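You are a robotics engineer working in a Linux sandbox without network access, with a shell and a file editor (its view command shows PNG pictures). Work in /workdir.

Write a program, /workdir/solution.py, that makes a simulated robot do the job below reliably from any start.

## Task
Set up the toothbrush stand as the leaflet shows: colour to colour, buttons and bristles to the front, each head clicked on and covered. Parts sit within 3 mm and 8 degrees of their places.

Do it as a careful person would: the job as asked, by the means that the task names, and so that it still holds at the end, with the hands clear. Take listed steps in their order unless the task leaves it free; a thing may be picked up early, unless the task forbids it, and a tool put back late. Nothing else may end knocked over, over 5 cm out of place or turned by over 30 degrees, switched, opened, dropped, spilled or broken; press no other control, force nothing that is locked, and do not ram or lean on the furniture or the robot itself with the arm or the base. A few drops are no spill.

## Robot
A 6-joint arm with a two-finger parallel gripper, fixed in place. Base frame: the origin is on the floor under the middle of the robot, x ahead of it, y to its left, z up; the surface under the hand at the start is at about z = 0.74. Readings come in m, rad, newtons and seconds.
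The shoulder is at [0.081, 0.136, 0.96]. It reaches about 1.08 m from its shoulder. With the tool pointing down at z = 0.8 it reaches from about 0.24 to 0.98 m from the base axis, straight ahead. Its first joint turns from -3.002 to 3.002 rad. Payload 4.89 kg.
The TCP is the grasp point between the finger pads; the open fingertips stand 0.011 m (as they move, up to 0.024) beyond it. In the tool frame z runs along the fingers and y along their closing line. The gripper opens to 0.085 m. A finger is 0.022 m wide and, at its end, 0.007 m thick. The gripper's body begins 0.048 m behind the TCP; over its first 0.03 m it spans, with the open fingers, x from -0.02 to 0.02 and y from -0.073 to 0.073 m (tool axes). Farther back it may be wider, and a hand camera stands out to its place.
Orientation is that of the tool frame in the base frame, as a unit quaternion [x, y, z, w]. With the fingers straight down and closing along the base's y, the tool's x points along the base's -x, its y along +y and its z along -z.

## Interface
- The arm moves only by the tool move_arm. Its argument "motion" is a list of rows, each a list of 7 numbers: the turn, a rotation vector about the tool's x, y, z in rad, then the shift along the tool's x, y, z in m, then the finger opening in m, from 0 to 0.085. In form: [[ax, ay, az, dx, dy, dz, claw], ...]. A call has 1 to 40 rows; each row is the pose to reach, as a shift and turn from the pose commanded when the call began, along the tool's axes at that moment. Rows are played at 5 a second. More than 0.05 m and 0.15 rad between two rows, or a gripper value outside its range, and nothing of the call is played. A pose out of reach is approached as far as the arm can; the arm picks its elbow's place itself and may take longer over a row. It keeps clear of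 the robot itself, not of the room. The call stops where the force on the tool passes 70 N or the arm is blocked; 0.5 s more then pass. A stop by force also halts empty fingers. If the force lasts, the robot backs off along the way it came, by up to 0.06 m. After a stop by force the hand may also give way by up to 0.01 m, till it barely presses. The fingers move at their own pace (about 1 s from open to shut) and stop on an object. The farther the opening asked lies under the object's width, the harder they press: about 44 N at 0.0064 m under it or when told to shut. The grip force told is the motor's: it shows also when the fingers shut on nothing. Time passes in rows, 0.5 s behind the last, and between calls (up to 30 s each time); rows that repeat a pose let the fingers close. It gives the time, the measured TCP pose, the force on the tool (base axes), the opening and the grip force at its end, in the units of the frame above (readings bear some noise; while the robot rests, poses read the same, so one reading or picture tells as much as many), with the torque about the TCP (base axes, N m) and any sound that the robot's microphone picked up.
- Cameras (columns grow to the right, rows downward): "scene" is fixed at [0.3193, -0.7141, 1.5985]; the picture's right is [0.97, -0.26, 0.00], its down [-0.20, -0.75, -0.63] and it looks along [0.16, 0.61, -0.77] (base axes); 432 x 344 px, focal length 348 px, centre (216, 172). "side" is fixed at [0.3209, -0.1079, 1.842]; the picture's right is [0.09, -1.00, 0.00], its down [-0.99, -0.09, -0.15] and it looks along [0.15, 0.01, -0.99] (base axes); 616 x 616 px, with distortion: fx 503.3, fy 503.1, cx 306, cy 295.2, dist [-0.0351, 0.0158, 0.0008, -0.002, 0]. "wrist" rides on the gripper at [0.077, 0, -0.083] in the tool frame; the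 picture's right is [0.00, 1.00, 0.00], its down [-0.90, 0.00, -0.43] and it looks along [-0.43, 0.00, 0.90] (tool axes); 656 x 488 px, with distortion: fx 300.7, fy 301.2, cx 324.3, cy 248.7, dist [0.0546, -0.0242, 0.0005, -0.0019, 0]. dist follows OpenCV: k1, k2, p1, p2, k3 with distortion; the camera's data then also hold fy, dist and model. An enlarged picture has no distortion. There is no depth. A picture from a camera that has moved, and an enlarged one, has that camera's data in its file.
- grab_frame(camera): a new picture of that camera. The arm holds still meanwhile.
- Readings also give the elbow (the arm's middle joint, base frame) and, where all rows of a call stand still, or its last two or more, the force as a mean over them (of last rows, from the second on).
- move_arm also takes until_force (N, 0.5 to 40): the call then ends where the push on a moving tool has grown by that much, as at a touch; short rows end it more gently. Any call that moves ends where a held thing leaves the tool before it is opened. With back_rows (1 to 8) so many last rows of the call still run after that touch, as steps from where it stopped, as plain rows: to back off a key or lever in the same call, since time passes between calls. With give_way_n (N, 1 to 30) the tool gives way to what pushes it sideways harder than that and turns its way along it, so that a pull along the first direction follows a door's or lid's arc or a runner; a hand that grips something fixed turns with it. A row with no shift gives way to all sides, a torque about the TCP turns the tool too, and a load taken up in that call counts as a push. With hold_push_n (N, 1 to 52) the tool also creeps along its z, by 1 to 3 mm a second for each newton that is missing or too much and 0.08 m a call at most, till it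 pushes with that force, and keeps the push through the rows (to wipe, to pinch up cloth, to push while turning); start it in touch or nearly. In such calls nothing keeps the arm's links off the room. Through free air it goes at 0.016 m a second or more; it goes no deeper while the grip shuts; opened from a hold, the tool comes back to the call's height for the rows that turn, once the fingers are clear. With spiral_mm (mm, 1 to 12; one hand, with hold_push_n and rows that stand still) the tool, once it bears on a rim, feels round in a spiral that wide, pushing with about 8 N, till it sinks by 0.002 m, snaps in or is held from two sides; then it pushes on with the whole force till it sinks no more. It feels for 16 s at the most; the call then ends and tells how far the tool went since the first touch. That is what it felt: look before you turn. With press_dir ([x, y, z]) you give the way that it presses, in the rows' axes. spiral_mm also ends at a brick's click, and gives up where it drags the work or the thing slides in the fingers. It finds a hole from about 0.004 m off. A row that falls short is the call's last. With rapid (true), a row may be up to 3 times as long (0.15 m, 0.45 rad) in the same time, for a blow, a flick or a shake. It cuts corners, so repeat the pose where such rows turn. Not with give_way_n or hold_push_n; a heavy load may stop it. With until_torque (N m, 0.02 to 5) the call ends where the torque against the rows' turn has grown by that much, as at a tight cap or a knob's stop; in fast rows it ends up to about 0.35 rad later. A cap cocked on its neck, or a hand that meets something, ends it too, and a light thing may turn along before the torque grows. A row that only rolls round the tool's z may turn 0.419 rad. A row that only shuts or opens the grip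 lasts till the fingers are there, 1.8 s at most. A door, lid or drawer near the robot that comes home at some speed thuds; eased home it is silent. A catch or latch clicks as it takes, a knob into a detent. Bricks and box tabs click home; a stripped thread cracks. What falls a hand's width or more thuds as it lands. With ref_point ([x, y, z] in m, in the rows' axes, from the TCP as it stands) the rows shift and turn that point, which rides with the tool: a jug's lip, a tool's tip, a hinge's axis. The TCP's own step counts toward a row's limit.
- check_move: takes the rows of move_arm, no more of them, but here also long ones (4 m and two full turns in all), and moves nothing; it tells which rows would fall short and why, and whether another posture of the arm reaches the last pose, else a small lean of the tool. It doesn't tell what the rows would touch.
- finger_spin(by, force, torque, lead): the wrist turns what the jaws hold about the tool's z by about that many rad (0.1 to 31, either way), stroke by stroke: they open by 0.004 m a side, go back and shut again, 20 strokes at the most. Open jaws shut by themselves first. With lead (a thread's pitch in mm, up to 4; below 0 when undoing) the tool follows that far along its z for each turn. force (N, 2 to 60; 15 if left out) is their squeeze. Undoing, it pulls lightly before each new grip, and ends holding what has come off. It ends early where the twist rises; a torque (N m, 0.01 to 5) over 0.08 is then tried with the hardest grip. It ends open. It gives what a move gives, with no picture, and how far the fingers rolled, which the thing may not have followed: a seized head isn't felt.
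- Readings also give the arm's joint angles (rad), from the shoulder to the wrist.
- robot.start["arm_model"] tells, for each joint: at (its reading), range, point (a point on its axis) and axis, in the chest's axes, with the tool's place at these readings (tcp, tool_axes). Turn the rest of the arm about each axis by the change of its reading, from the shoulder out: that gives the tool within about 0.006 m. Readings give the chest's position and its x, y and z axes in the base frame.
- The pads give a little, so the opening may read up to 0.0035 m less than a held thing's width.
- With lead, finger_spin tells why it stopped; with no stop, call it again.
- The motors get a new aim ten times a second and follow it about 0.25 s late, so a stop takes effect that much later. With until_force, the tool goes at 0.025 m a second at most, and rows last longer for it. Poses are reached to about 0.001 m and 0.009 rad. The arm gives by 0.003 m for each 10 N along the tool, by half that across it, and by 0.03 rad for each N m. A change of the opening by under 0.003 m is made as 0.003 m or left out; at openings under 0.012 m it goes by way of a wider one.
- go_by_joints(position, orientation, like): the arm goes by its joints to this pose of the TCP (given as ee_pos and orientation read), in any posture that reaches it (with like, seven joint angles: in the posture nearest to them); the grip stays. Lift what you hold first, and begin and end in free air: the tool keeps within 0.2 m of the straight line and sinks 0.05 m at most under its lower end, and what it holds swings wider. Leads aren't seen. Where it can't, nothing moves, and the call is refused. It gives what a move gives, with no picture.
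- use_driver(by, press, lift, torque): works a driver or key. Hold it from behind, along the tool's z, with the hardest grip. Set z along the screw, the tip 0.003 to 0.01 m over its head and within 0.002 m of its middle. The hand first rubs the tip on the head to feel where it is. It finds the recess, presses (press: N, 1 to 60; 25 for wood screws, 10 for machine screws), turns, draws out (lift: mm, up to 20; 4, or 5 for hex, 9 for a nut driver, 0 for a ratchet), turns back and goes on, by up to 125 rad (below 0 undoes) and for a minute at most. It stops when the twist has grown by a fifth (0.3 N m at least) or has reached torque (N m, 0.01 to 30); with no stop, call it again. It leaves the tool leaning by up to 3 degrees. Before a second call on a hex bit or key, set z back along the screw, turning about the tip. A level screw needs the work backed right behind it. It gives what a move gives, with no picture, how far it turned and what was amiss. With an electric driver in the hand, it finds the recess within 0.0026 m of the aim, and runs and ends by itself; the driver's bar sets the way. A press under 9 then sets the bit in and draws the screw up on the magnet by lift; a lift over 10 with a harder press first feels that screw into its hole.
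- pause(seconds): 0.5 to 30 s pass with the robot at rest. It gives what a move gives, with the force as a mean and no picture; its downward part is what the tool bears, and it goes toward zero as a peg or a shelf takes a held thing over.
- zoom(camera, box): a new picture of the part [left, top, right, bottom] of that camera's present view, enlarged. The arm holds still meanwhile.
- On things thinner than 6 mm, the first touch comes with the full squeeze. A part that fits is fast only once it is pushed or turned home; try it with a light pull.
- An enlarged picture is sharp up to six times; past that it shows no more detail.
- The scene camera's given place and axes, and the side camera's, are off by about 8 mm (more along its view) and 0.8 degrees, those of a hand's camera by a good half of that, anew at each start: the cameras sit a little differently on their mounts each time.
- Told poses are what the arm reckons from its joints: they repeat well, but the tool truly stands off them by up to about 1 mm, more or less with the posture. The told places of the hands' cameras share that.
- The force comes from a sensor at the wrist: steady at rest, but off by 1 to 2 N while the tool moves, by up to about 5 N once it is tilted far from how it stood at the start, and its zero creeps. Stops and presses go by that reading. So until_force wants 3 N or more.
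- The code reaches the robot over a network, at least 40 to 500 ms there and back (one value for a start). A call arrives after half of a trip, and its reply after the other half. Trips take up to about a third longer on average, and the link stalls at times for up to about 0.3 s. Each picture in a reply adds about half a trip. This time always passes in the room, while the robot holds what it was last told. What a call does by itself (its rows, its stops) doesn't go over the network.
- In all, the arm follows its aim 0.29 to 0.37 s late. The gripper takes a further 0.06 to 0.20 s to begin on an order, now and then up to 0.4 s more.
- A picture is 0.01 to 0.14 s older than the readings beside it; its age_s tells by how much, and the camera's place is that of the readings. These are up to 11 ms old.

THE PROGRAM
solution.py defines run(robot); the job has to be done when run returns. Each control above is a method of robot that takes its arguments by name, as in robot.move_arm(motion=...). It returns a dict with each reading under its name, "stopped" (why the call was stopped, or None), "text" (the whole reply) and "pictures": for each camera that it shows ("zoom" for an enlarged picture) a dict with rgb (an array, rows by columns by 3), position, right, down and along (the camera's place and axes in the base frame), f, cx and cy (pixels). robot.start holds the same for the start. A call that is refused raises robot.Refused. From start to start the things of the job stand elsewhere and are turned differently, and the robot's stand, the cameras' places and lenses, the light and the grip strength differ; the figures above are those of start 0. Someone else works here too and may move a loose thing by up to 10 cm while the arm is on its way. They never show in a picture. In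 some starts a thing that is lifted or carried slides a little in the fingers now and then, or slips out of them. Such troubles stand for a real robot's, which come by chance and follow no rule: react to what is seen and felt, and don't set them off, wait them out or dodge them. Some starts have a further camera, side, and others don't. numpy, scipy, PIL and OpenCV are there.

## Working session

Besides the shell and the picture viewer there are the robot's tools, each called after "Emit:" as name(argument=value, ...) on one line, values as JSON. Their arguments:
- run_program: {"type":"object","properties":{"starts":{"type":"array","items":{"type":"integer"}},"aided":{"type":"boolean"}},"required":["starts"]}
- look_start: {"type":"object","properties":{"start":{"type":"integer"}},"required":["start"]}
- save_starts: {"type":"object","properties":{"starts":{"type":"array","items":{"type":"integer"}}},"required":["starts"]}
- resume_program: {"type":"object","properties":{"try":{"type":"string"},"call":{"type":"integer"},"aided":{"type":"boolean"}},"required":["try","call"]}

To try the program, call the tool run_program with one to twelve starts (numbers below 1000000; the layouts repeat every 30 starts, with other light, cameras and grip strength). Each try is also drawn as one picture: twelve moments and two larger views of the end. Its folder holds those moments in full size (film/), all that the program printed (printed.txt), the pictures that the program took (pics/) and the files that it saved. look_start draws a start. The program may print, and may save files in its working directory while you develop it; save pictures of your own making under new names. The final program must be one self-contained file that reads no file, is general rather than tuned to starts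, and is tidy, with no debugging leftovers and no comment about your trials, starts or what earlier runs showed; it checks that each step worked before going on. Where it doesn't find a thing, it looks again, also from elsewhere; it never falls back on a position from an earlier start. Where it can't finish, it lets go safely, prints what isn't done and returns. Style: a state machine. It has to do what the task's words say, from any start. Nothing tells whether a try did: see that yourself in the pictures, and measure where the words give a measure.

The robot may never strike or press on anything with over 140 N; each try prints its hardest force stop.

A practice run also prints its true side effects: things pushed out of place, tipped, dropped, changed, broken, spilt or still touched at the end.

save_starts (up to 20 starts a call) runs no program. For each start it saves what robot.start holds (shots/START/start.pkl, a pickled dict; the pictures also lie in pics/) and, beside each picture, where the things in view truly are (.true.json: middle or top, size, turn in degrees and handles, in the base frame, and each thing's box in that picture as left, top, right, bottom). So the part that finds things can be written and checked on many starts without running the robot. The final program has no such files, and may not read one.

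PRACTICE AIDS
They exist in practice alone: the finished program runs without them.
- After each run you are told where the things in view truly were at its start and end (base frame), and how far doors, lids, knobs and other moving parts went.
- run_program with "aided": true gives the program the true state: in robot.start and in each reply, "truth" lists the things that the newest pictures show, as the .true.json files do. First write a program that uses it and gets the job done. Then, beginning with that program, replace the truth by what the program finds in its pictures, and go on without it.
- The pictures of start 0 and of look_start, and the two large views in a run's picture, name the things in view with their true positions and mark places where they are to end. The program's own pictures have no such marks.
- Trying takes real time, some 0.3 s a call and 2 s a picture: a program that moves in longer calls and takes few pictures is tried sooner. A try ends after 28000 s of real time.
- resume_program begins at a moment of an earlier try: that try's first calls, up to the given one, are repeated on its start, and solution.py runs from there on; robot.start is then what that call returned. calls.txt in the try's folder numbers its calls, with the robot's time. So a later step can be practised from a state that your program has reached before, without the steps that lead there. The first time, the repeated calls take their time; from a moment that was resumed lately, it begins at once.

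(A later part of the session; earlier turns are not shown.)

```bash
cd /workdir && cat dev/p3_arm.py dev/p4_world.py
```

```text
# ------------------------------------------------------------------ the arm

class Trouble(Exception):
    """A step didn't work as planned."""


def tool_axes(azimuth, tilt=0.0):
    """Fingers down and leaning by tilt towards azimuth, which is where the camera looks."""
    return about_z(azimuth) @ rotation([0, -tilt, 0]) @ np.diag([-1.0, 1.0, -1.0])


def azimuth_of(tool):
    return heading(tool.R[:, 1]) - np.pi / 2


class Linkage:
    """The arm's links in its elbow-up posture."""
    LEAST_SPAN, ROLL_LIMIT = 0.21, 2.92

    def __init__(self, start):
        model = start["arm_model"]
        point, axis, tcp = (np.array(model[k], float) for k in ("point", "axis", "tcp"))
        side = axis[1]
        self.base = np.array(start["chest position"]) + [point[0][0], point[0][1], point[1][2]]
        self.upper, self.fore = (np.linalg.norm(np.cross(point[b] - point[a], side)) for a, b in ((1, 3), (3, 4)))
        self.offset = (point[5] - point[0]) @ side
        self.wrist = abs((point[6] - point[5]) @ axis[5])
        self.hand = abs((tcp - point[5]) @ axis[6])

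    def solve(self, tool):
        """The first joint's angle, the last one's, the span of the two long links, and the wrist's points."""
        x, _, z = tool.R.T
        centre = tool.t - self.hand * z
        away = centre - self.base
        pan = heading(away) - np.arcsin(min(self.offset / np.hypot(*away[:2]), 1))
        side = about_z(pan)[:, 1]
        ahead = unit(np.cross(z, side))
        corner = centre - self.wrist * ahead
        end = corner - self.offset * side
        roll = np.arctan2(z @ np.cross(x, ahead), -x @ ahead)
        return pan, roll, np.linalg.norm(end - self.base), (centre, corner, end, side)

    def reaches(self, tool):
        _, roll, span, _ = self.solve(tool)
        return abs(roll) < self.ROLL_LIMIT and self.LEAST_SPAN < span < self.upper + self.fore - 0.008

    def ceiling(self, tool):
        """The greatest height at which the tool can stand over this place."""
        end = self.solve(tool)[3][2] - self.base
        room = (self.upper + self.fore - 0.009) ** 2 - end[0] ** 2 - end[1] ** 2
        return tool.t[2] - end[2] + np.sqrt(room) if room > 0 else -np.inf

    def undersides(self, tool):
        """Points on the lower halves of the wrist's housings and the forearm."""
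        _, _, span, (centre, corner, end, side) = self.solve(tool)
        along = unit(end - self.base)
        k = (self.upper ** 2 - self.fore ** 2 + span ** 2) / (2 * span)
        elbow = self.base + k * along + np.sqrt(max(self.upper ** 2 - k * k, 0)) * np.cross(along, side)
        back = unit(corner - centre)
        spine = np.vstack([np.linspace(centre - 0.015 * back, corner + 0.02 * back, 6),
                           np.linspace(corner + 0.015 * side, end - 0.02 * side, 7), np.linspace(end, elbow, 12)])
        shell = np.vstack([ring(-0.046, 0, count=1), ring(-0.033, 0.033, count=6), ring(0, 0.046, count=6)])
        return (spine[:, None] + shell).reshape(-1, 3)

    def between(self, a, b, count):
        """Poses from a to b, rolling the way round that the last joint allows."""
        ends = []
        for tool in (a, b):
            pan, roll = self.solve(tool)[:2]
            ends.append(pan - roll + wrap(azimuth_of(tool) - pan + roll))
        first = about_z(-ends[0]) @ a.R
        rest = turn_of(first.T @ about_z(-ends[1]) @ b.R)
        count = max(count, int(abs(ends[1] - ends[0]) / 0.25) + 2)
        return [Pose(a.t + s * (b.t - a.t), about_z(ends[0] + s * (ends[1] - ends[0])) @ first @ rotation(s * rest))
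                for s in np.linspace(0, 1, count)]


class Obstacles:
    """Upright blocks with rounded corners: rows of x, y, yaw, half length, half width, radius, top, play.

    play is the room left round a block on the way past, as a loose thing may have been moved.
    """

    def __init__(self, rows):
        self.rows = np.array(rows, float).reshape(-1, 8)

    def gaps(self, points, reach):
        """Level distances from the points to the blocks near them, and those blocks."""
        rows, middle = self.rows, points[:, :2].mean(0)
        spread = np.linalg.norm(points[:, :2] - middle, axis=1).max()
        rows = rows[np.linalg.norm(rows[:, :2] - middle, axis=1) < spread + reach + rows[:, 3:6].sum(1)]
        dx, dy = points[:, :1] - rows[:, 0], points[:, 1:2] - rows[:, 1]
        c, s = np.cos(rows[:, 2]), np.sin(rows[:, 2])
        u, v = abs(c * dx + s * dy) - rows[:, 3], abs(c * dy - s * dx) - rows[:, 4]
        return np.hypot(np.maximum(u, 0), np.maximum(v, 0)) + np.minimum(np.maximum(u, v), 0) - rows[:, 5], rows

    def clearance(self, points, most=0.03):
        """The least distance from the points to any block; below 0 inside one."""
        gap, rows = self.gaps(points, most)
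        over = points[:, 2:] - rows[:, 6]
        distance = np.hypot(np.maximum(gap, 0), np.maximum(over, 0)) + np.minimum(np.maximum(gap, over), 0)
        return float(distance.min(initial=most))

    def rise(self, points, room, wary=False):
        """How far the points have to rise to clear all blocks by room (below 0: may sink)."""
        gap, rows = self.gaps(points, room + 0.12 * wary)
        near = gap < room + rows[:, 7] * wary
        return float((rows[:, 6] + room - points[:, 2:])[near].max(initial=-1))


def blocks_of(part, play=0.1):
    """Obstacle rows for a part."""
    pose, sections = part.pose, part.shape.sections
    if part.fallen:
        shape = part.shape
        x, y, _ = pose([0, 0, shape.length / 2])
        half, radius = (shape.length / 2, 0) if pose.lean < rad(150) else (0, shape.radius)
        return [(x, y, heading(pose.R[:, 2]), half, shape.radius - radius, radius, pose(shape.points)[:, 2].max(), play)]
    steps = {"handle": [(.014, .014, .118), (.0125, .0125, HANDLE_TOP), (.005, .005, SHAFT_TOP)],
             "tube": [(.019, .016, .04), (.021, .012, .07), (.0225, .008, .095), (.023, .005, .12)],
             "head": [(.008, .008, HEAD_TOP)]}.get(part.kind, [(part.shape.radius,) * 2 + (sections[-1, 0],)])
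    if part.period and not part.yaw_known:
        steps = [(a, a, z) for a, _, z in steps]
    return [(*pose([0, 0, z])[:2], pose.yaw, a - b, 0, b, pose([0, 0, z])[2], play) for a, b, z in steps]


class Arm:
    """Moves the tool through base-frame poses and takes pictures.

    The rows count from the commanded pose, which no reading tells: aim follows it.
    """
    OPEN = 0.085

    def __init__(self, robot):
        self.robot, self.reply = robot, robot.start
        self.links, self.rig = Linkage(robot.start), Rig(robot.start)
        self.aim, self.asked, self.clicks = self.pose, self.OPEN, 0

    @property
    def pose(self):
        return Pose(self.reply["ee_pos"], Rotation.from_quat(self.reply["orientation"]).as_matrix())

    @property
    def opening(self):
        return self.reply["grip_width"]

    @property
    def squeeze(self):
        return self.reply["gripper_force"]

    @property
    def push(self):
        """The upward force on the tool."""
        return self.reply["force"][2]

    def play(self, poses, **options):
        """One call through those poses. Returns why it was stopped, or None."""
        back = self.aim.inverse()
        rows = [[*map(float, turn_of((back @ p).R)), *map(float, (back @ p).t), float(self.asked)] for p in poses]
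        self.reply = self.robot.move_arm(motion=rows, **options)
        heard = self.reply["text"].partition("heard:")[2].partition("\n")[0]
        self.clicks += "snap" in heard or "click" in heard
        self.aim = self.pose if self.reply["stopped"] else poses[-1]
        dbg('   play', len(rows), options or '', np.round(self.reply["ee_pos"], 4), 'e', ((self.pose.t - poses[-1].t) * 1000).round(1), 'F', self.reply["force"], 'w', self.opening, 'g', self.squeeze, (self.reply["stopped"] or '')[:50], heard)
        return self.reply["stopped"]

    def follow(self, poses, step=0.04, **options):
        """Goes through the poses in rows of that length at most. Returns why it was stopped, or None."""
        path = [self.aim] + list(poses)
        costs = [max(np.linalg.norm(b.t - a.t) / step, np.linalg.norm(turn_of(a.R.T @ b.R)) / 0.11, 1e-6)
                 for a, b in zip(path, path[1:])]
        marks, rows = np.r_[0, np.cumsum(costs)], []
        for at in np.linspace(0, marks[-1], int(np.ceil(marks[-1])) + 1)[1:]:
            k = min(np.searchsorted(marks, at) - 1, len(costs) - 1)
            rows.append(path[k].towards(path[k + 1], (at - marks[k]) / costs[k]))
        while rows:
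            origin, count = self.aim, 1
            while count < min(len(rows), 38) and np.linalg.norm(turn_of(origin.R.T @ rows[count].R)) < 2.2:
                count += 1
            stopped = self.play(rows[:count] + [rows[count - 1]] * (count == len(rows)), **options)
            if stopped:
                return stopped
            off, way = (np.linalg.norm(self.aim.t - p.t) for p in (self.pose, origin))
            self.aim = self.aim.towards(self.pose, 1 if off > 0.002 else 0.7 if way > 0.06 else 0.35)
            if off > 0.007:
                return "it fell short"
            rows = rows[count:]
        return None

    def move(self, *poses, step=0.04):
        stopped = self.follow(poses, step)
        if stopped:
            raise Trouble(f"the arm was stopped ({stopped})")

    def touch(self, *poses, force=4, step=0.0025):
        """Goes through the poses gently. Returns whether the tool met something on the way."""
        stopped = self.follow(poses, step, until_force=force)
        if stopped and "left the tool" in stopped:
            raise Trouble("the part has slipped out")
        return bool(stopped)

    def rise(self, height, step=0.02):
        """Straight up by that much, or as far as the arm reaches."""
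        here = self.aim
        self.move(here.at_height(max(min(here.t[2] + height, self.links.ceiling(here)), here.t[2])), step=step)

    def press(self, most, lowest):
        """Pushes down till a click is heard, the push has grown by most or the tool is that low, and eases off."""
        rest, clicks = self.push, self.clicks
        while self.clicks == clicks and self.push - rest < most and self.pose.t[2] > lowest:
            if self.play([self.aim.shifted(-0.003 * UP)] * 2):
                break
        for _ in range(8):
            if self.push - rest < 4:
                break
            self.play([self.aim.shifted(np.clip(0.0003 * (self.push - rest), 0.0015, 0.006) * UP)] * 2)

    def set_opening(self, opening):
        self.asked = float(np.clip(opening, 0, self.OPEN))
        self.play([self.aim] * 2)

    def picture(self, points=None, margin=1.25):
        """A wrist view: the whole of it, or enlarged round those points."""
        if points is None:
            picture = self.robot.grab_frame(camera="wrist")["pictures"]["wrist"]
        else:
            rig = self.rig
            q = (self.pose @ rig.mount()).inverse()(points)
            xy = q[:, :2] / np.maximum(q[:, 2:], 0.02)
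            uv = np.clip(rig.f * xy + rig.centre, 0, rig.size)
            half = np.clip((np.ptp(uv, axis=0) * margin / rig.size).max(), 1 / 5.5, 1 / 1.1) * rig.size / 2
            middle = np.clip((uv.min(0) + uv.max(0)) / 2, half, rig.size - half)
            box = [int(round(x)) for x in (*(middle - half), *(middle + half))]
            picture = self.robot.zoom(camera="wrist", box=box)["pictures"]["zoom"]
        return View(picture, self.reply["ee_pos"], self.opening, self.rig)



# ------------------------------------------------------------------ what stands where

LEAST_MATCH = {"handle": 0.42, "cup": 0.3, "tube": 0.3, "floss": 0.2, "cover": 0.25, "head": 0.3}
PLAY, FARTHEST = 0.1, 1.06


class World:
    """The stand, the leaflet, the parts and their places, as last seen.

    mistaken: (name, pose) where a close look didn't show the part; upset: something has been dropped.
    """

    def __init__(self):
        self.parts, self.slots = make_parts(), make_slots()
        self.stand = self.leaflet = None
        self.others, self.mistaken, self.bare = [], [], np.zeros((0, 2))
        self.upset = False

    @property
    def table(self):
        return TABLE_Z if self.stand is None else self.stand.t[2]

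    @property
    def placed(self):
        return [p for p in self.parts if p.slot]

    def known(self, without=()):
        return [p for p in self.parts if p.pose is not None and p not in without]

    def place_of(self, slot, under=None):
        """Where the slot's part belongs: on the stand or the part under it, as measured or in that pose."""
        x, y, z = slot.offset
        if slot.base is None:
            return (under or self.stand) @ Pose(slot.offset)
        return Pose((under or slot.base.part.pose)(z * UP) + self.stand.R @ [x, y, 0], self.stand.R)

    def move_stand(self, pose):
        for part in self.placed:
            part.pose = pose @ self.stand.inverse() @ part.pose
        self.stand = pose

    def put(self, part, slot, pose):
        part.pose, part.slot, slot.part = pose, slot, part

    def take(self, part):
        """The part is no longer in a place, nor is what was on it."""
        slot = part.slot
        for other in self.placed:
            if slot and (other is part or other.slot.rests_on(slot)):
                other.slot.part, other.slot.seated, other.slot.done, other.slot = None, False, False, None

    def lose(self, part):
        self.take(part)
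        part.pose, self.upset = None, True

    def on_stand(self, point, margin=0.0):
        return (abs(self.stand.inverse()(point)[:2]) < STAND_HALF + margin).all()

    def obstacles(self, without=()):
        rows = [(0.6, 0, 0, 2, 2, 0, self.table, 0)]
        for part in self.known(without) + self.others:
            rows += blocks_of(part, PLAY)
        if self.stand is not None:
            rows.append((*self.stand.t[:2], self.stand.yaw, *STAND_HALF, 0, self.table + STAND_TOP, PLAY))
        if self.leaflet is not None:
            for k in range(12):
                low, high = (leaflet_points([0], [v])[0] for v in (k / 12, (k + 1) / 12))
                middle = self.leaflet([0, low[1] + 0.1, 0])
                rows.append((*middle[:2], self.leaflet.yaw, LEAFLET_WIDTH / 2, 0.1, 0.006, self.table + high[2], 0))
        return Obstacles(rows)

    # ---- checking what is known

    def mask(self, view, part, solids=()):
        """Where the part isn't hidden by the hand, those solids, or parts that stand before or on it."""
        limit = apart(part.middle, view.camera.t) - 0.01
        before = [p for p in self.known([part]) if apart(p.middle, view.camera.t) < limit
                  or p.slot and part.slot and p.slot.rests_on(part.slot)]
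        return view.hidden_by([s for p in before for s in solids_of(p)] + list(solids))

    def stand_mask(self, view, without=(), solids=()):
        return view.hidden_by([s for p in self.known(without) for s in solids_of(p)] + list(solids))

    def missing(self, view, parts):
        """Those of the parts that the view should show and doesn't."""
        gone = []
        for part in parts:
            mask = self.mask(view, part)
            if view.lookup(view.project(part.pose(part.shape.skin)), mask).mean() > 0.7:
                score = match(part.shape, part.pose, [view], grid(0.006, 0.003), [mask]).max()
                dbg('   there?', part.name, score)
                if score < 0.06:
                    gone.append(part)
        return gone

    def stand_stays(self, views):
        """Whether the survey shows the stand where it was."""
        near = [v for v in views if v.lookup(v.project(self.stand.t))[-1] > 0]
        fit = fit_edges(stand_edges, self.stand, near, [.004, .004, 0, 0, 0, .02], [self.stand_mask(v) for v in near], (.004, .002))
        corners = box(*zip(-STAND_HALF, STAND_HALF), [0])
        dbg('   stand stays?', fit.share, fit.count, apart(fit.pose(corners), self.stand(corners)).max())
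        return fit.good and apart(fit.pose(corners), self.stand(corners)).max() < 0.002

    def is_bare(self, view, point, solids):
        """Whether nothing shows on the table round that point."""
        uv = view.project(grid(0.03, 0.004) + [*point[:2], self.table])
        seen = view.lookup(uv)[view.lookup(uv, view.hidden_by(solids)) > 0]
        dbg('   bare?', len(seen), seen.mean(0).round(2) if len(seen) else '')
        return len(seen) < 20 or seen[:, :LABELS.index("orange")].sum(1).mean() < 0.05 and seen[:, WHITE].mean() < 0.6

    # ---- close views

    def locate(self, part, view, reach, solids=()):
        """Fits a standing part, loose or in its place, to a close view."""
        shape, pose, mask = part.shape, part.pose, self.mask(view, part, solids)
        sunk = part.slot is not None and part.slot.base is None
        model = part_edges(shape, part.yaw_known, (part.slot.depth + 0.001 if sunk else 0, 1))
        if part.kind == "tube" and not part.yaw_known:
            pose = best_pose(model, shape, [pose.spun(a) for a in rad(np.arange(0, 180, 6))], view, grid(reach, 0.001), mask)
            reach = 0.002
        poses, tilt, pivot = [pose], 0, pose(shape.height * UP)
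        if part.kind == "cover" and part.slot:
            tilt = 0.1
            poses = [nudged(pose, np.r_[0, 0, 0, a, 0, 0], pivot, self.stand.R) for a in rad(np.arange(-9, 10, 3))]
        pose = best_pose(model, shape, poses, view, grid(reach, 0.0007), mask)
        fit = fit_edges(model, pose, [view], [.002, .002, 0, tilt, tilt, 0.1 * (part.kind == "tube")], [mask], pivot=pivot)
        fit.colour, fit.mask = float(match(shape, fit.pose, [view], masks=[mask])[0]), mask
        dbg('   locate', part.name, 'moved', (fit.pose.t - part.pose.t)[:2] * 1000, 'at', fit.pose.t[:2], 'yaw %.1f' % np.degrees(fit.pose.yaw), 'share', fit.share, fit.count, 'colour', fit.colour)
        return fit

    def height_over_seat(self, head, view):
        """How far a head on its shaft stands over its seat."""
        seat = self.place_of(head.slot)
        shifts = (grid(0.001, 0.0005)[:, None] + np.outer(np.arange(0, 0.024, 0.0005), UP)).reshape(-1, 3)
        return best_pose(part_edges(head.shape), head.shape, [seat], view, shifts, self.mask(view, head)).t[2] - seat.t[2]

    def examine(self, part, views):
        """The best fit to close views among all ways in which the part can rest there."""
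        shape, (x, y, _) = part.shape, part.middle
        masks, model, fits = [self.mask(v, part) for v in views], part_edges(shape), []
        for lean in shape.leans:
            lying = 0 < lean < np.pi
            quarters = rad(np.arange(0, 360, 10)).reshape(4, -1) if lying or part.kind == "tube" else [[0]]
            for yaws in quarters:
                poses = [shape.resting(x, y, part.support, lean, yaw) for yaw in yaws]
                pose, _ = max((slide_to_match(shape, p, views, 0.02, masks) for p in poses), key=lambda r: r[1])
                middle = pose(shape.middle)
                turns = np.arange(-0.12, 0.121, 0.002 / shape.length) if len(yaws) > 1 else [0]
                pose = best_pose(model, shape, [pose.swung(a, middle) for a in turns], views[0], grid(0.004, 0.0008), masks[0])
                fit = fit_edges(model, pose, views, [.002, .002, .0005, .02 * lying, 0, .05 * (len(yaws) > 1)], masks,
                                (.002, .001, .0006), middle, about_z(pose.yaw))
                fit.colour = float(match(shape, fit.pose, views, masks=masks)[0])
                dbg('   examine', part.name, 'lean %.0f yaw %.0f' % (np.degrees(fit.pose.lean), np.degrees(fit.pose.yaw)), fit.pose(shape.middle), 'share', fit.share, fit.count, 'colour', fit.colour)
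                fits.append(fit)
        return max(fits, key=lambda f: f.share + 0.3 * f.colour)

    # ---- reading a survey

    def read(self, views):
        """Finds all loose parts anew, the large ones first, so that they explain their colours away."""
        plan = Plan(views, self.table)
        self.leaflet = find_leaflet(plan) or self.leaflet
        self.others, self.bare = self.find_buckets(plan), plan.bare()
        settled = self.placed + self.others
        drawn = [self.stand(ring(STAND_TOP, RING_RADIUS + 0.002, count=12) + [x, RING_Y, 0]) for x in RING_X.values()]
        if self.leaflet is not None:
            drawn.append(self.leaflet(leaflet_points([-0.97, 0.97], [0.05, 1])))
        masks = [v.hidden_by(drawn + [s for p in settled for s in solids_of(p)]) for v in views]
        loose = [p for p in self.parts if p.slot is None]
        for name in dict.fromkeys(p.name for p in loose):
            alike = [p for p in loose if p.name == name]
            sure = [p.pose for p in alike if p.pose is not None and not p.doubtful and not p.fallen]

            def stayed(pose):
                return pose.lean < 0.1 and any(apart(pose.t, old.t) < 0.008 for old in sure)

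            guesses = self.guesses(alike[0], plan, masks, settled, [0.0])
            if sum(stayed(pose) or not self.upset for _, pose in guesses) < len(alike):
                guesses += self.guesses(alike[0], plan, masks, settled, alike[0].shape.leans[1:])
            guesses.sort(key=lambda g: -g[0] - 0.2 * stayed(g[1]))
            for part in alike:
                guesses = [(score, pose) for score, pose in guesses if self.is_free(part, pose, settled)]
                part.pose, part.yaw_known = guesses[0][1] if guesses else None, False
                dbg('   read', part.name, *[(round(s, 2), p(part.shape.middle).round(3).tolist(), round(np.degrees(p.lean))) for s, p in guesses[:2]])
                if part.pose is not None:
                    part.doubtful = part.fallen or self.upset and not stayed(part.pose)
                    settled.append(part)
                    for view, mask in zip(views, masks):
                        for solid in solids_of(part):
                            view.paint(mask, solid, 0)

    def find_buckets(self, plan):
        masks = [v.layers[..., -1] for v in plan.views]
        fits = [slide_to_match(BUCKET, upright(*xy, self.table), plan.views, 0.03)
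                for xy in plan.spots(BUCKET, upright(0, 0, self.table))[:2]]
        return [Part("bucket", BUCKET, pose=pose) for pose, score in fits
                if score > 0.35 and on_wood(pose.t, BUCKET.radius, plan.views, masks) > 0.2]

    def is_free(self, part, pose, settled):
        """Whether the part can be there: in reach, and not inside another thing."""
        shape = part.shape
        axis, room = pose(np.outer(np.linspace(0.2, 0.8, 7), shape.height * UP)), shape.sections[0, 1] * 0.5
        middle = pose(shape.middle)
        if apart(middle, [0, 0]) > FARTHEST:
            return False
        if self.on_stand(middle, room) and axis[:, 2].min() < self.table + STAND_TOP:
            return False
        if self.leaflet is not None:
            x, y, _ = self.leaflet.inverse()(middle)
            if abs(x) < LEAFLET_WIDTH / 2 and y > 0:
                return False
        for other in settled:
            spine = other.pose(np.outer(np.linspace(0.1, 0.9, 9), other.shape.height * UP))
            if apart(axis[:, None], spine).min() < other.shape.sections[0, 1] + room:
                return False
        return True

    def guesses(self, part, plan, masks, settled, leans):
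        """Likely poses of such a part with those leans, as (score, pose)."""
        shape, views, found = part.shape, plan.views, []
        supports = [0.0] + [RACK_TOP] * (part.kind == "head") + [STAND_TOP] * self.upset
        coloured = shape.skin[shape.labels == shape.colour, 2].mean() * UP
        for lean, support in product(leans, supports):
            turns = rad(np.arange(0, 360, 15) if 0 < lean < np.pi else np.arange(0, 180, 20) if part.kind == "tube" else [0])
            model, tried = shape.resting(0, 0, self.table + support, lean), 0
            for xy in plan.spots(shape, model):
                spot = np.r_[xy, self.table]
                pose = model.shifted((spot - model(coloured)) * [1, 1, 0])
                if self.on_stand(spot, 0.02 if support == STAND_TOP else -0.02) != (support == STAND_TOP):
                    continue
                poses = [p for p in (pose.swung(a, spot) for a in turns) if self.is_free(part, p, settled)]
                if not poses or support < STAND_TOP and on_wood(spot, shape.radius, views, masks) < 0.25:
                    continue
                tried += 1
                if tried > (20 if lean == 0 else 8):
                    break
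                score, pose = max(((match(shape, p, views, grid(0.008, 0.008), masks).max(), p) for p in poses), key=lambda r: r[0])
                if score < 0.08:
                    continue
                pose, score = slide_to_match(shape, pose, views, 0.012, masks)
                if score > LEAST_MATCH[part.kind]:
                    found.append((score - self.doubt(part, pose, views, masks), pose))
        return found

    def doubt(self, part, pose, views, masks):
        """What counts against a guess: few views of it, and close looks there that showed nothing."""
        middle = pose(part.shape.middle)
        seen = sum(v.lookup(v.project(pose(part.shape.skin)), mask).mean() for v, mask in zip(views, masks))
        wrong = sum(name == part.name and apart(middle, at(part.shape.middle)) < 0.015 and abs(at.lean - pose.lean) < 0.5
                    for name, at in self.mistaken)
        return 0.25 * max(2 - seen, 0) + 0.35 * wrong
```

```bash
cd /workdir && cat dev/p5_plan.py dev/p6_job.py dev/harness.py dev/build.py
```

```text
# ------------------------------------------------------------------ planning

@dataclass
class Grip:
    """A way to hold a part: the TCP's height over its foot, its width there, how far under that the
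    jaws are told to shut, their play on each side when open, the tool's turns about the part, and
    the share by which a soft part is flattened."""
    height: float
    width: float
    squeeze: float
    play: float
    turns: tuple = tuple(range(0, 360, 15))
    cost: float = 0.0
    give: float = 0.0

    @property
    def opening(self):
        return self.width + 2 * self.play


# A handle is held low only where the pads keep off its button; a head and the tube by their flat sides.
GRIPS = {"cup": [Grip(.068, .0552, .004, .008, give=0.015)],
         "floss": [Grip(.049, .0356, .004, .006)],
         "tube": [Grip(.100, .0163, .0035, .007, (0, 180), give=0.105)],
         "handle": [Grip(.114, .028, .006, .005, (55, 70, 90, 110, 125, 235, 250, 270, 290, 305)),
                    Grip(.1265, .0274, .006, .005, cost=0.003)],
         "head": [Grip(.068, .0108, .0108, .005, (90, 270))],
         "cover": [Grip(.029, .0252, .004, .006)]}


@dataclass
class Grasp:
    """A grip and the part's pose in the tool's frame."""
    grip: Grip
    held: Pose
    score: float = 0.0

    def tool(self, pose):
        return pose @ self.held.inverse()


class Planner:
    """Finds grasps, viewpoints and ways that keep the hand and the arm off everything."""
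    AMPLE, LEAST = 0.012, 0.0015

    def __init__(self, arm, world):
        self.arm, self.links, self.world = arm, arm.links, world

    def body(self, tool, opening, load=()):
        return np.vstack([tool(hand_points(opening)), self.links.undersides(tool)] + [tool(s[::4]) for s in load])

    def floor(self, tool, opening, obstacles, load=(), room=0.025, wary=True):
        """The least height at which the tool is clear above all that is under it."""
        return tool.t[2] + obstacles.rise(self.body(tool, opening, load), room, wary)

    def route(self, start, goal, opening, obstacles, load=()):
        """Up over everything on the way, across, and down to goal; None if the arm doesn't reach so high."""
        path = self.links.between(start, goal, int(np.linalg.norm(goal.t - start.t) / 0.03) + 2)
        height = max([self.floor(p, opening, obstacles, load) for p in path] + [start.t[2], goal.t[2]])
        path = [p.at_height(min(height, self.links.ceiling(p))) for p in path]
        for p in path:
            if not np.isfinite(p.t[2]) or p.t[2] < height and p.t[2] < self.floor(p, opening, obstacles, load, 0.006, False):
                return None
        return path + [goal]

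    def room(self, tool, opening, obstacles):
        """How well the hand fits there: its clearance, less something where it can hardly rise."""
        if not self.links.reaches(tool):
            return -1.0
        headroom = self.links.ceiling(tool) - tool.t[2]
        roll = abs(self.links.solve(tool)[1])
        clearance = obstacles.clearance(self.body(tool, opening), self.AMPLE)
        if clearance < self.LEAST or headroom < 0.06:
            return -1.0
        return clearance - 0.05 * max(0.16 - headroom, 0) - 0.01 * max(roll - 2.7, 0) - 1e-4 * roll

    def sight(self, tool, points, obstacles):
        """How far the camera's lines of sight to those points keep off other things."""
        eye = (tool @ self.arm.rig.mount()).t
        return obstacles.clearance(np.vstack([np.linspace(p, eye, 24)[1:-4] for p in points]), self.AMPLE)

    def hover(self, grasp, pose):
        """The tool over the part, clear of it and of all round it."""
        tool = grasp.tool(pose)
        height = max(self.floor(tool, grasp.grip.opening, self.world.obstacles()), tool.t[2] + 0.05)
        return tool.at_height(min(height, self.links.ceiling(tool)))

    def placing(self, part, grasp, place, obstacles):
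        """The best of the part's like poses at that place: (room, pose)."""
        best = (-1.0, None)
        for spin in np.arange(0, 6.28, part.period or rad(15)):
            tool = grasp.tool(place.spun(spin))
            room = self.room(tool, grasp.grip.opening, obstacles)
            if room > best[0] and not part.period:
                room += 0.2 * (self.sight(tool.shifted(0.05 * UP), [place([0, 0, 0.03])], obstacles) - self.AMPLE)
            best = max(best, (room, place.spun(spin)), key=lambda b: b[0])
        return best

    def grasp(self, part, slot):
        """The grasp with the most room where the part stands and where it goes, or None."""
        obstacles, place = self.world.obstacles([part]), self.world.place_of(slot)
        marks = part.pose(np.outer([0.3, 1], part.shape.height * UP))
        best = None
        for tilt in (0, 15, 30, 45):
            options = []
            for grip in GRIPS[part.kind]:
                for turn, lean in product(grip.turns, {tilt, -tilt}):
                    hand = Pose(grip.height * UP, tool_axes(rad(turn), rad(lean)))
                    cost = grip.cost + 1.5e-4 * tilt + 0.001 * (part.period > np.pi and turn > 180)
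                    cost += 0.3 * (self.AMPLE - self.sight((part.pose @ hand).shifted(0.08 * UP), marks, obstacles))
                    room = self.room(part.pose @ hand, grip.opening, obstacles)
                    if room > -1:
                        options.append((room, cost, Grasp(grip, hand.inverse())))
            for room, cost, grasp in sorted(options, key=lambda o: o[1] - o[0]):
                if best and room - cost <= best.score + 0.001:
                    break
                there, pose = self.placing(part, grasp, place, obstacles)
                grasp.score = min(room, there) - cost
                if there > -1 and (best is None or grasp.score > best.score) and self.route(
                        grasp.tool(part.pose), grasp.tool(pose), grasp.grip.width, obstacles, solids_of(part, grasp.held)):
                    best = grasp
            if best and best.score > 0.008 - 1.5e-4 * (tilt + 15):
                break
        return best

    def viewpoint(self, target, azimuth, tilt, distance, obstacles):
        """The tool with its camera aimed at target, from that far or as much farther as is safe; or None."""
        axes, mount = tool_axes(azimuth, tilt), self.arm.rig.mount()
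        sight = axes @ mount.R[:, 2]
        tool = Pose(target - distance * sight - axes @ mount.t, axes)
        for _ in range(6):
            short = self.floor(tool, self.arm.asked, obstacles) - tool.t[2]
            if short < 0.001:
                return tool if self.links.reaches(tool) and self.links.ceiling(tool) > tool.t[2] + 0.02 else None
            tool = tool.shifted(sight / sight[2] * short)
        return None

    def vantage(self, part, azimuth):
        """A viewpoint near that azimuth from which nothing hides the part, or None."""
        everything, others = self.world.obstacles(), self.world.obstacles([part])
        marks = part.pose(np.outer([0.3, 0.6, 1], part.shape.height * UP))
        options = []
        for turn, tilt in product((0, 20, -20, 40, -40), (12, 0, -10)):
            tool = self.viewpoint(marks[1], azimuth + rad(turn), rad(tilt), 0.2, everything)
            if tool is not None:
                options.append((self.sight(tool, marks, others) - 1e-4 * (abs(turn) - tilt), tool))
        return max(options, key=lambda o: o[0])[1] if options else None


# ------------------------------------------------------------------ the job

class State(Enum):
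    SURVEY = auto()      # look over the table and find everything
    CALIBRATE = auto()   # measure the stand and the camera's mount
    CHOOSE = auto()      # the next place of the leaflet and a part for it
    INSPECT = auto()     # find which way the part is turned
    APPROACH = auto()    # go over it and see that all is still where it was
    GRASP = auto()
    CARRY = auto()
    AIM = auto()         # measure the part in the fingers and the place under it
    INSERT = auto()
    CLICK = auto()       # push a head home
    RELEASE = auto()
    VERIFY = auto()      # see that the part sits as it should
    RECOVER = auto()
    FINISH = auto()
    DONE = auto()


# Survey stops: distance and bearing of the TCP, the tool's turn from the bearing and its tilt (degrees).
SURVEYS = (((.46, -10, 0, 0), (.46, -48, 0, 0), (.70, -42, 0, -5), (.72, -24, 0, -5), (.72, -4, 0, -5), (.70, 20, 0, -5),
            (.46, 32, 0, 0)),)
MOST_TRIES = 5


class Job:
    """The state machine. Each state is the method of its name, which returns the next state."""

    def __init__(self, robot):
        self.arm, self.world = Arm(robot), World()
        self.planner = Planner(self.arm, self.world)
        self.slot = self.part = self.plan = self.place = self.views = None
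        self.holding = self.calibrated = self.fresh = False
        self.surveys = self.misses = 0

    def run(self):
        state = State.SURVEY
        while state is not State.DONE:
            dbg('==', state.name, self.slot and self.slot.name, 't', self.arm.reply["clock"])
            try:
                state = getattr(self, state.name.lower())()
            except Trouble as trouble:
                print(f"{state.name.lower()}: {trouble}")
                dbg('!! TROUBLE', state.name, trouble)
                state = State.DONE if state in (State.RECOVER, State.FINISH) else State.RECOVER

    # ---- moving and looking

    @property
    def carried(self):
        """The pose of the part in the fingers."""
        return self.arm.pose @ self.plan.held

    def travel(self, goal):
        load = solids_of(self.part, self.plan.held) if self.holding else ()
        obstacles = self.world.obstacles([self.part] if self.holding else [])
        path = self.planner.route(self.arm.pose, goal, self.arm.asked, obstacles, load)
        if path is None:
            raise Trouble("there is no clear way")
        self.arm.move(*path)

    def sweep(self, stops):
        views = []
        for distance, bearing, turn, tilt in stops:
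            place = about_z(rad(bearing)) @ [distance, 0, self.world.table + 0.34]
            self.travel(Pose(place, tool_axes(rad(bearing + turn), rad(tilt))))
            views.append(self.arm.picture())
        return views

    def look_at(self, part, reach):
        """An enlarged view of a standing part, and its fit."""
        corners = part.pose(box(*[(-part.shape.radius - reach, part.shape.radius + reach)] * 2, (0, part.shape.height)))
        view = self.arm.picture(corners, 1.1)
        return view, self.world.locate(part, view, reach)

    def read_front(self, part, view, fit):
        """Takes over the fit; returns whether the view shows which way the part is turned."""
        part.pose = fit.pose
        if part.kind == "tube":
            return True
        yaw, clear = (button_yaw if part.kind == "handle" else tuft_yaw)(part, part.pose, [view], [fit.mask])
        turned = part.pose.spun(yaw - part.pose.yaw)
        dbg('   front', np.degrees(wrap(yaw)), clear, faces(turned, FRONT, view))
        if clear > 0.3:
            part.pose = turned
        if clear < 0.3 or faces(turned, FRONT, view) < 0.62:
            return False
        part.yaw_known = True
        part.pose = self.world.locate(part, view, 0.001).pose
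        return True

    # ---- states

    def survey(self):
        arm, world = self.arm, self.world
        if self.surveys > 12:
            return State.FINISH
        arm.asked = arm.OPEN
        self.views = self.sweep(SURVEYS[self.surveys % len(SURVEYS)])
        self.surveys += 1
        if not self.calibrated:
            arm.rig.white = wood_white_point(self.views)
            for view in self.views:
                view.refresh()
            world.stand = find_stand(Plan(self.views, world.table))
            if world.stand is None:
                return State.SURVEY
        world.read(self.views)
        self.fresh = True
        return State.CHOOSE if self.calibrated else State.CALIBRATE

    def calibrate(self):
        arm, world = self.arm, self.world
        corners = world.stand(box(*zip(-STAND_HALF, STAND_HALF), [STAND_TOP]))
        close = []
        for turn, tilt in ((0, 20), (0, -22), (70, 0), (140, -10), (-70, 0), (-140, -10), (-30, 10), (30, -10)):
            tool = self.planner.viewpoint(corners.mean(0), heading(world.stand.t) + rad(turn), rad(tilt), 0.31, world.obstacles())
            if tool is not None:
                self.travel(tool)
                close.append(arm.picture(corners, 1.15))
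                if abs(turn) > 60:
                    self.views.append(arm.picture())
        result = calibrate(arm.rig, world.stand, close)
        dbg('calibrated', len(close), result and (result[0].t, np.degrees(result[0].yaw), result[1]), arm.rig.correction)
        if result is None or result[1] > 0.0005:
            arm.rig.correction = np.zeros(6)
            return State.SURVEY
        world.stand, self.calibrated = result[0], True
        white = white_point(world.stand, close)
        arm.rig.white = arm.rig.white if white is None else white
        for view in self.views:
            view.refresh()
        world.read(self.views)
        return State.CHOOSE

    def choose(self):
        world = self.world
        self.slot = next((s for s in world.slots if not s.done and s.tries < MOST_TRIES and (not s.base or s.base.done)), None)
        if self.slot is None:
            return State.FINISH
        self.slot.tries += 1
        fitting = [p for p in world.known() if p.slot is None and p.kind == self.slot.kind and p.colour in ("", self.slot.colour)]
        if not fitting:
            return State.SURVEY
        self.part = min(fitting, key=lambda p: np.linalg.norm(p.pose.t - world.stand.t))
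        return State.INSPECT if self.part.period and not self.part.yaw_known else State.APPROACH

    def inspect(self):
        part = self.part
        azimuth = heading(part.pose.t)
        for step in (0, 120, 120, 60, 120, 120):
            azimuth += rad(step)
            tool = self.planner.vantage(part, azimuth)
            if tool is None:
                continue
            self.travel(tool)
            view, fit = self.look_at(part, 0.008)
            if not fit.good:
                raise Trouble(f"the {part.name} isn't where it was")
            before = fit.pose.yaw
            if self.read_front(part, view, fit):
                part.yaw_known = True
                return State.APPROACH
            if part.pose.yaw != before:
                azimuth = part.pose.yaw + np.pi / 2 - rad(120)
        raise Trouble(f"the front of the {part.name} can't be seen")

    def approach(self):
        arm, world, part = self.arm, self.world, self.part
        self.plan = self.planner.grasp(part, self.slot)
        if self.plan is None:
            raise Trouble(f"there is no room to take the {part.name}")
        dbg('   plan', self.plan.grip.height, 'score', self.plan.score, 'az', np.degrees(wrap(azimuth_of(self.plan.tool(part.pose)))), 'tilt', 180 - np.degrees(self.plan.held.lean))
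        arm.asked = self.plan.grip.opening
        self.travel(self.planner.hover(self.plan, part.pose))
        gone = world.missing(arm.picture(), part.pose.t)
        if gone and not self.fresh:
            raise Trouble(f"the {gone[0].name} isn't where it was")
        _, fit = self.look_at(part, 0.008)
        if not fit.good:
            raise Trouble(f"the {part.name} isn't where it was")
        shift, part.pose = np.linalg.norm(fit.pose.t - part.pose.t), fit.pose
        if part.period and shift > 0.003:
            part.yaw_known = False
            return State.INSPECT
        return State.GRASP

    def grasp(self):
        arm, part, grip = self.arm, self.part, self.plan.grip
        self.fresh = False
        tool = self.plan.tool(part.pose)
        over = tool.shifted((part.shape.height + 0.022 * (part.kind == "handle") - grip.height + 0.03) * UP)
        arm.move(tool.at_height(arm.pose.t[2]), over, step=0.025)
        if arm.follow([tool], 0.005, until_force=5):
            raise Trouble(f"the fingers met something on the way to the {part.name}")
        arm.settle(tool, 0.0005)
        arm.set_opening(grip.width - grip.squeeze)
        if abs(arm.opening - grip.width) > 0.0025 or arm.reply["gripper_force"] < 2:
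            raise Trouble(f"the fingers didn't shut on the {part.name}")
        held = arm.pose.inverse() @ part.pose
        self.plan.held = held.shifted([0, -held(grip.height * UP)[1], 0])
        self.holding = True
        return State.CARRY

    def carry(self):
        self.arm.rise(0.015, 0.008)
        _, self.place = self.planner.placing(self.part, self.plan, self.world.place_of(self.slot), self.world.obstacles([self.part]))
        if self.place is None:
            raise Trouble(f"there is no room to put the {self.part.name} in")
        self.travel(self.plan.tool(self.place).shifted((self.slot.depth + 0.022) * UP))
        self.misses = 0
        return State.AIM

    def aim(self):
        arm, world, part, slot = self.arm, self.world, self.part, self.slot
        if arm.opening < self.plan.grip.width - 0.0028:
            raise Trouble(f"the {part.name} has slipped out")
        solids = solids_of(part, self.carried)
        around = self.place(ring(slot.depth, 0.06) if slot.base is None else box((-.02, .02), (-.02, .02), (-.07, 0)))
        view = arm.picture(np.vstack(solids + [around]), 1.1)
        fit = self.fit_held(view)
        if not fit.good:
            raise Trouble(f"the {part.name} doesn't show in the fingers")
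        self.plan.held = arm.pose.inverse() @ fit.pose
        solids = solids_of(part, self.carried)
        if slot.base is None:
            mask = world.mask(view, None, [part]) * view.hidden_by(solids)
            fit = fit_edges(stand_edges, world.stand, [view], [.002, .002, 0, 0, 0, .003], [mask], (.002, .001, .0006), self.place.t)
            dbg('   stand', (fit.pose(slot.offset) - world.stand(slot.offset)) * 1000, fit.share, fit.count)
            target = fit.pose(slot.offset)
        else:
            fit = world.locate(slot.base.part, view, 0.002, solids)
            target = fit.pose([0, 0, slot.offset[2] - slot.base.offset[2]])
        if not fit.good:
            raise Trouble(f"the place for the {part.name} isn't where it was")
        self.place = Pose(target, self.place.R)
        return State.INSERT

    def fit_held(self, view):
        part, tool, pose = self.part, self.arm.pose, self.carried
        model = flattened(part_edges(part.shape, part.kind == "handle"), tool.R[:, 1] @ pose.R, self.plan.grip.give)
        mask = view.layers[..., -1]
        axes = np.c_[np.cross(tool.R[:, 1], pose.R[:, 2]), tool.R[:, 1], pose.R[:, 2]]
        fit = fit_edges(model, pose, [view], [.0006, .0004, .0015, .006, .012, 0], [mask], (.002, .001, .0006), tool.t, axes)
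        dbg('   held', part.name, 'foot', (fit.pose.t - pose.t) @ axes * 1000, 'turn', np.degrees(turn_of(fit.pose.R @ pose.R.T) @ axes), 'share', fit.share, fit.count)
        return fit

    def insert(self):
        arm, slot = self.arm, self.slot
        goal = self.plan.tool(self.place)
        arm.settle(goal.shifted((slot.depth + 0.004) * UP), 0.0004)
        for force in (4, 9):
            touched = arm.follow([goal.shifted(-0.004 * UP)], 0.0025, until_force=force)
            left = self.carried.t[2] - self.place.t[2]
            dbg('   left', left * 1000, touched)
            if left > slot.depth - 0.003:
                break
            if slot.kind == "head":
                return State.CLICK
            if left < 0.0025:
                return State.RELEASE
        self.misses += 1
        arm.move(goal.shifted((slot.depth + 0.022) * UP), step=0.01)
        if self.misses > 3:
            raise Trouble(f"the {self.part.name} doesn't go in")
        return State.AIM

    def click(self):
        arm = self.arm
        goal, rest = self.plan.tool(self.place), arm.push
        while arm.push - rest < 52 and self.carried.t[2] > self.place.t[2] - 0.012:
            arm.play([goal.at_height(arm.pose.t[2] - 0.003)] * 2)
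            if arm.clicked:
                dbg('   clicked', (self.carried.t[2] - self.place.t[2]) * 1000)
                break
        for _ in range(6):
            if arm.push - rest < 4:
                break
            arm.play([arm.pose.shifted(min(0.0002 * (arm.push - rest), 0.005) * UP)] * 2)
        return State.RELEASE

    def release(self):
        arm, part = self.arm, self.part
        arm.set_opening(self.plan.grip.opening)
        self.holding = False
        part.pose, part.slot, self.slot.part = self.place, self.slot, part
        arm.rise(part.shape.height - self.plan.grip.height + 0.06)
        return State.VERIFY

    def verify(self):
        part, slot = self.part, self.slot
        view, fit = self.look_at(part, 0.003)
        if fit.good and part.period:
            self.read_front(part, view, fit)
        elif fit.good:
            part.pose = fit.pose
        dbg('   VERIFY', slot.name, fit.good, (part.pose.t - self.world.place_of(slot).t) * 1000, np.degrees(wrap(part.pose.yaw - self.world.stand.yaw, part.period or 1e-9)))
        slot.done = True
        return State.CHOOSE

    def recover(self):
        arm = self.arm
        if self.holding and arm.opening > self.plan.grip.width - 0.0028:
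            return State.DONE
        self.holding = False
        if self.plan is not None:
            arm.set_opening(self.plan.grip.opening)
        arm.rise(0.08)
        return State.SURVEY

    def finish(self):
        self.travel(Pose([0.45, 0, self.world.table + 0.36], tool_axes(0)))
        left = [s.name for s in self.world.slots if not s.done]
        print("Not done: " + ", ".join(left) if left else "The stand is set up.")
        return State.DONE


def run(robot):
    Job(robot).run()


# ---- debug harness
import pickle as _pk, time as _time, traceback as _tb
_LOG=[]; _T0=_time.time(); _JOB=[None]
_vinit=View.__init__
def _vi(self,picture,position,opening,rig):
    _vinit(self,picture,position,opening,rig)
    P=dict(picture); P['rgb']=cv2.imencode('.png',P['rgb'])[1]; j=_JOB[0]
    import sys as _s
    f=_s._getframe(2); tag=[]
    while f and len(tag)<3 and f.f_code.co_name not in('run','_run'): tag.append(f.f_code.co_name); f=f.f_back
    ps=lambda p:None if p is None else (p.t.copy(),p.R.copy())
    P.update(ee=list(position),w=opening,tag='<'.join(tag),corr=rig.correction.copy(),white=np.array(rig.white),call=j.arm.robot._n,
      part=j.part and j.world.parts.index(j.part),held=ps(j.plan.held) if j.holding else None,stand=ps(j.world.stand),leaflet=ps(j.world.leaflet),poses=[ps(p.pose) for p in j.world.parts],slots=[p.slot and j.world.slots.index(p.slot) for p in j.world.parts])
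    self.index=len(_LOG); _LOG.append(P)
View.__init__=_vi
_jinit=Job.__init__
def _ji(self,robot):
    _JOB[0]=self; _jinit(self,robot)
Job.__init__=_ji
_run=run
def run(robot):
    np.set_printoptions(suppress=True,precision=4,linewidth=200)
    try: _run(robot)
    except Exception: print(_tb.format_exc()[-700:]); dbg(_tb.format_exc())
    st={k:v for k,v in robot.start.items()}
    _pk.dump((st,_LOG),open('log.pkl','wb'))
    print('pictures',len(_LOG),'real %.0f s'%(_time.time()-_T0))
_DBG=open('dbg.txt','w',buffering=1)
def dbg(*a):
    print('[%d]'%_JOB[0].arm.robot._n,*[('%.4f'%x if isinstance(x,float) else x) for x in a],file=_DBG)
_TRUE={}
def _note(reply):
    T=reply.get('truth') if isinstance(reply,dict) else None
    if not T: return
    _JOB[0]._truth=T
    for t in T:
        if 'centre' not in t: continue
        c=np.array(t['centre']); old=_TRUE.setdefault(t['name'],[])
        if not any(np.linalg.norm(c-o)<0.0025 for o in old):
            if old and _JOB[0].arm.robot._n>36: dbg('   TRUE',t['name'],c,t.get('yaw'),{k:v for k,v in t.items() if k not in('name','centre','yaw','box','size','handles')} or '')
            old.append(c)
_pic=Arm.picture
def _picture(self,*a,**k):
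    r=self.robot
    class Spy:
        def __getattr__(s,n):
            f=getattr(r,n)
            if n not in('grab_frame','zoom'): return f
            def g(**kw):
                out=f(**kw); _JOB[0]._truth=None; _note(out); return out
            return g
    self.robot=Spy()
    try: v=_pic(self,*a,**k)
    finally: self.robot=r
    _LOG[-1]['truth']=getattr(_JOB[0],'_truth',None)
    return v
Arm.picture=_picture
import sys,glob
s=''.join(open(f).read() for f in sorted(glob.glob('/workdir/dev/p[0-9]_*.py')))
if len(sys.argv)>1:
    s+=open('/workdir/dev/harness.py').read()
    for f in sys.argv[2:]: s+='\n'+open(f).read()
else:
    import re
    s=''.join(l for l in s.splitlines(True) if not l.lstrip().startswith('dbg('))
open('/workdir/solution.py','w').write(s); compile(s,'solution.py','exec')
```

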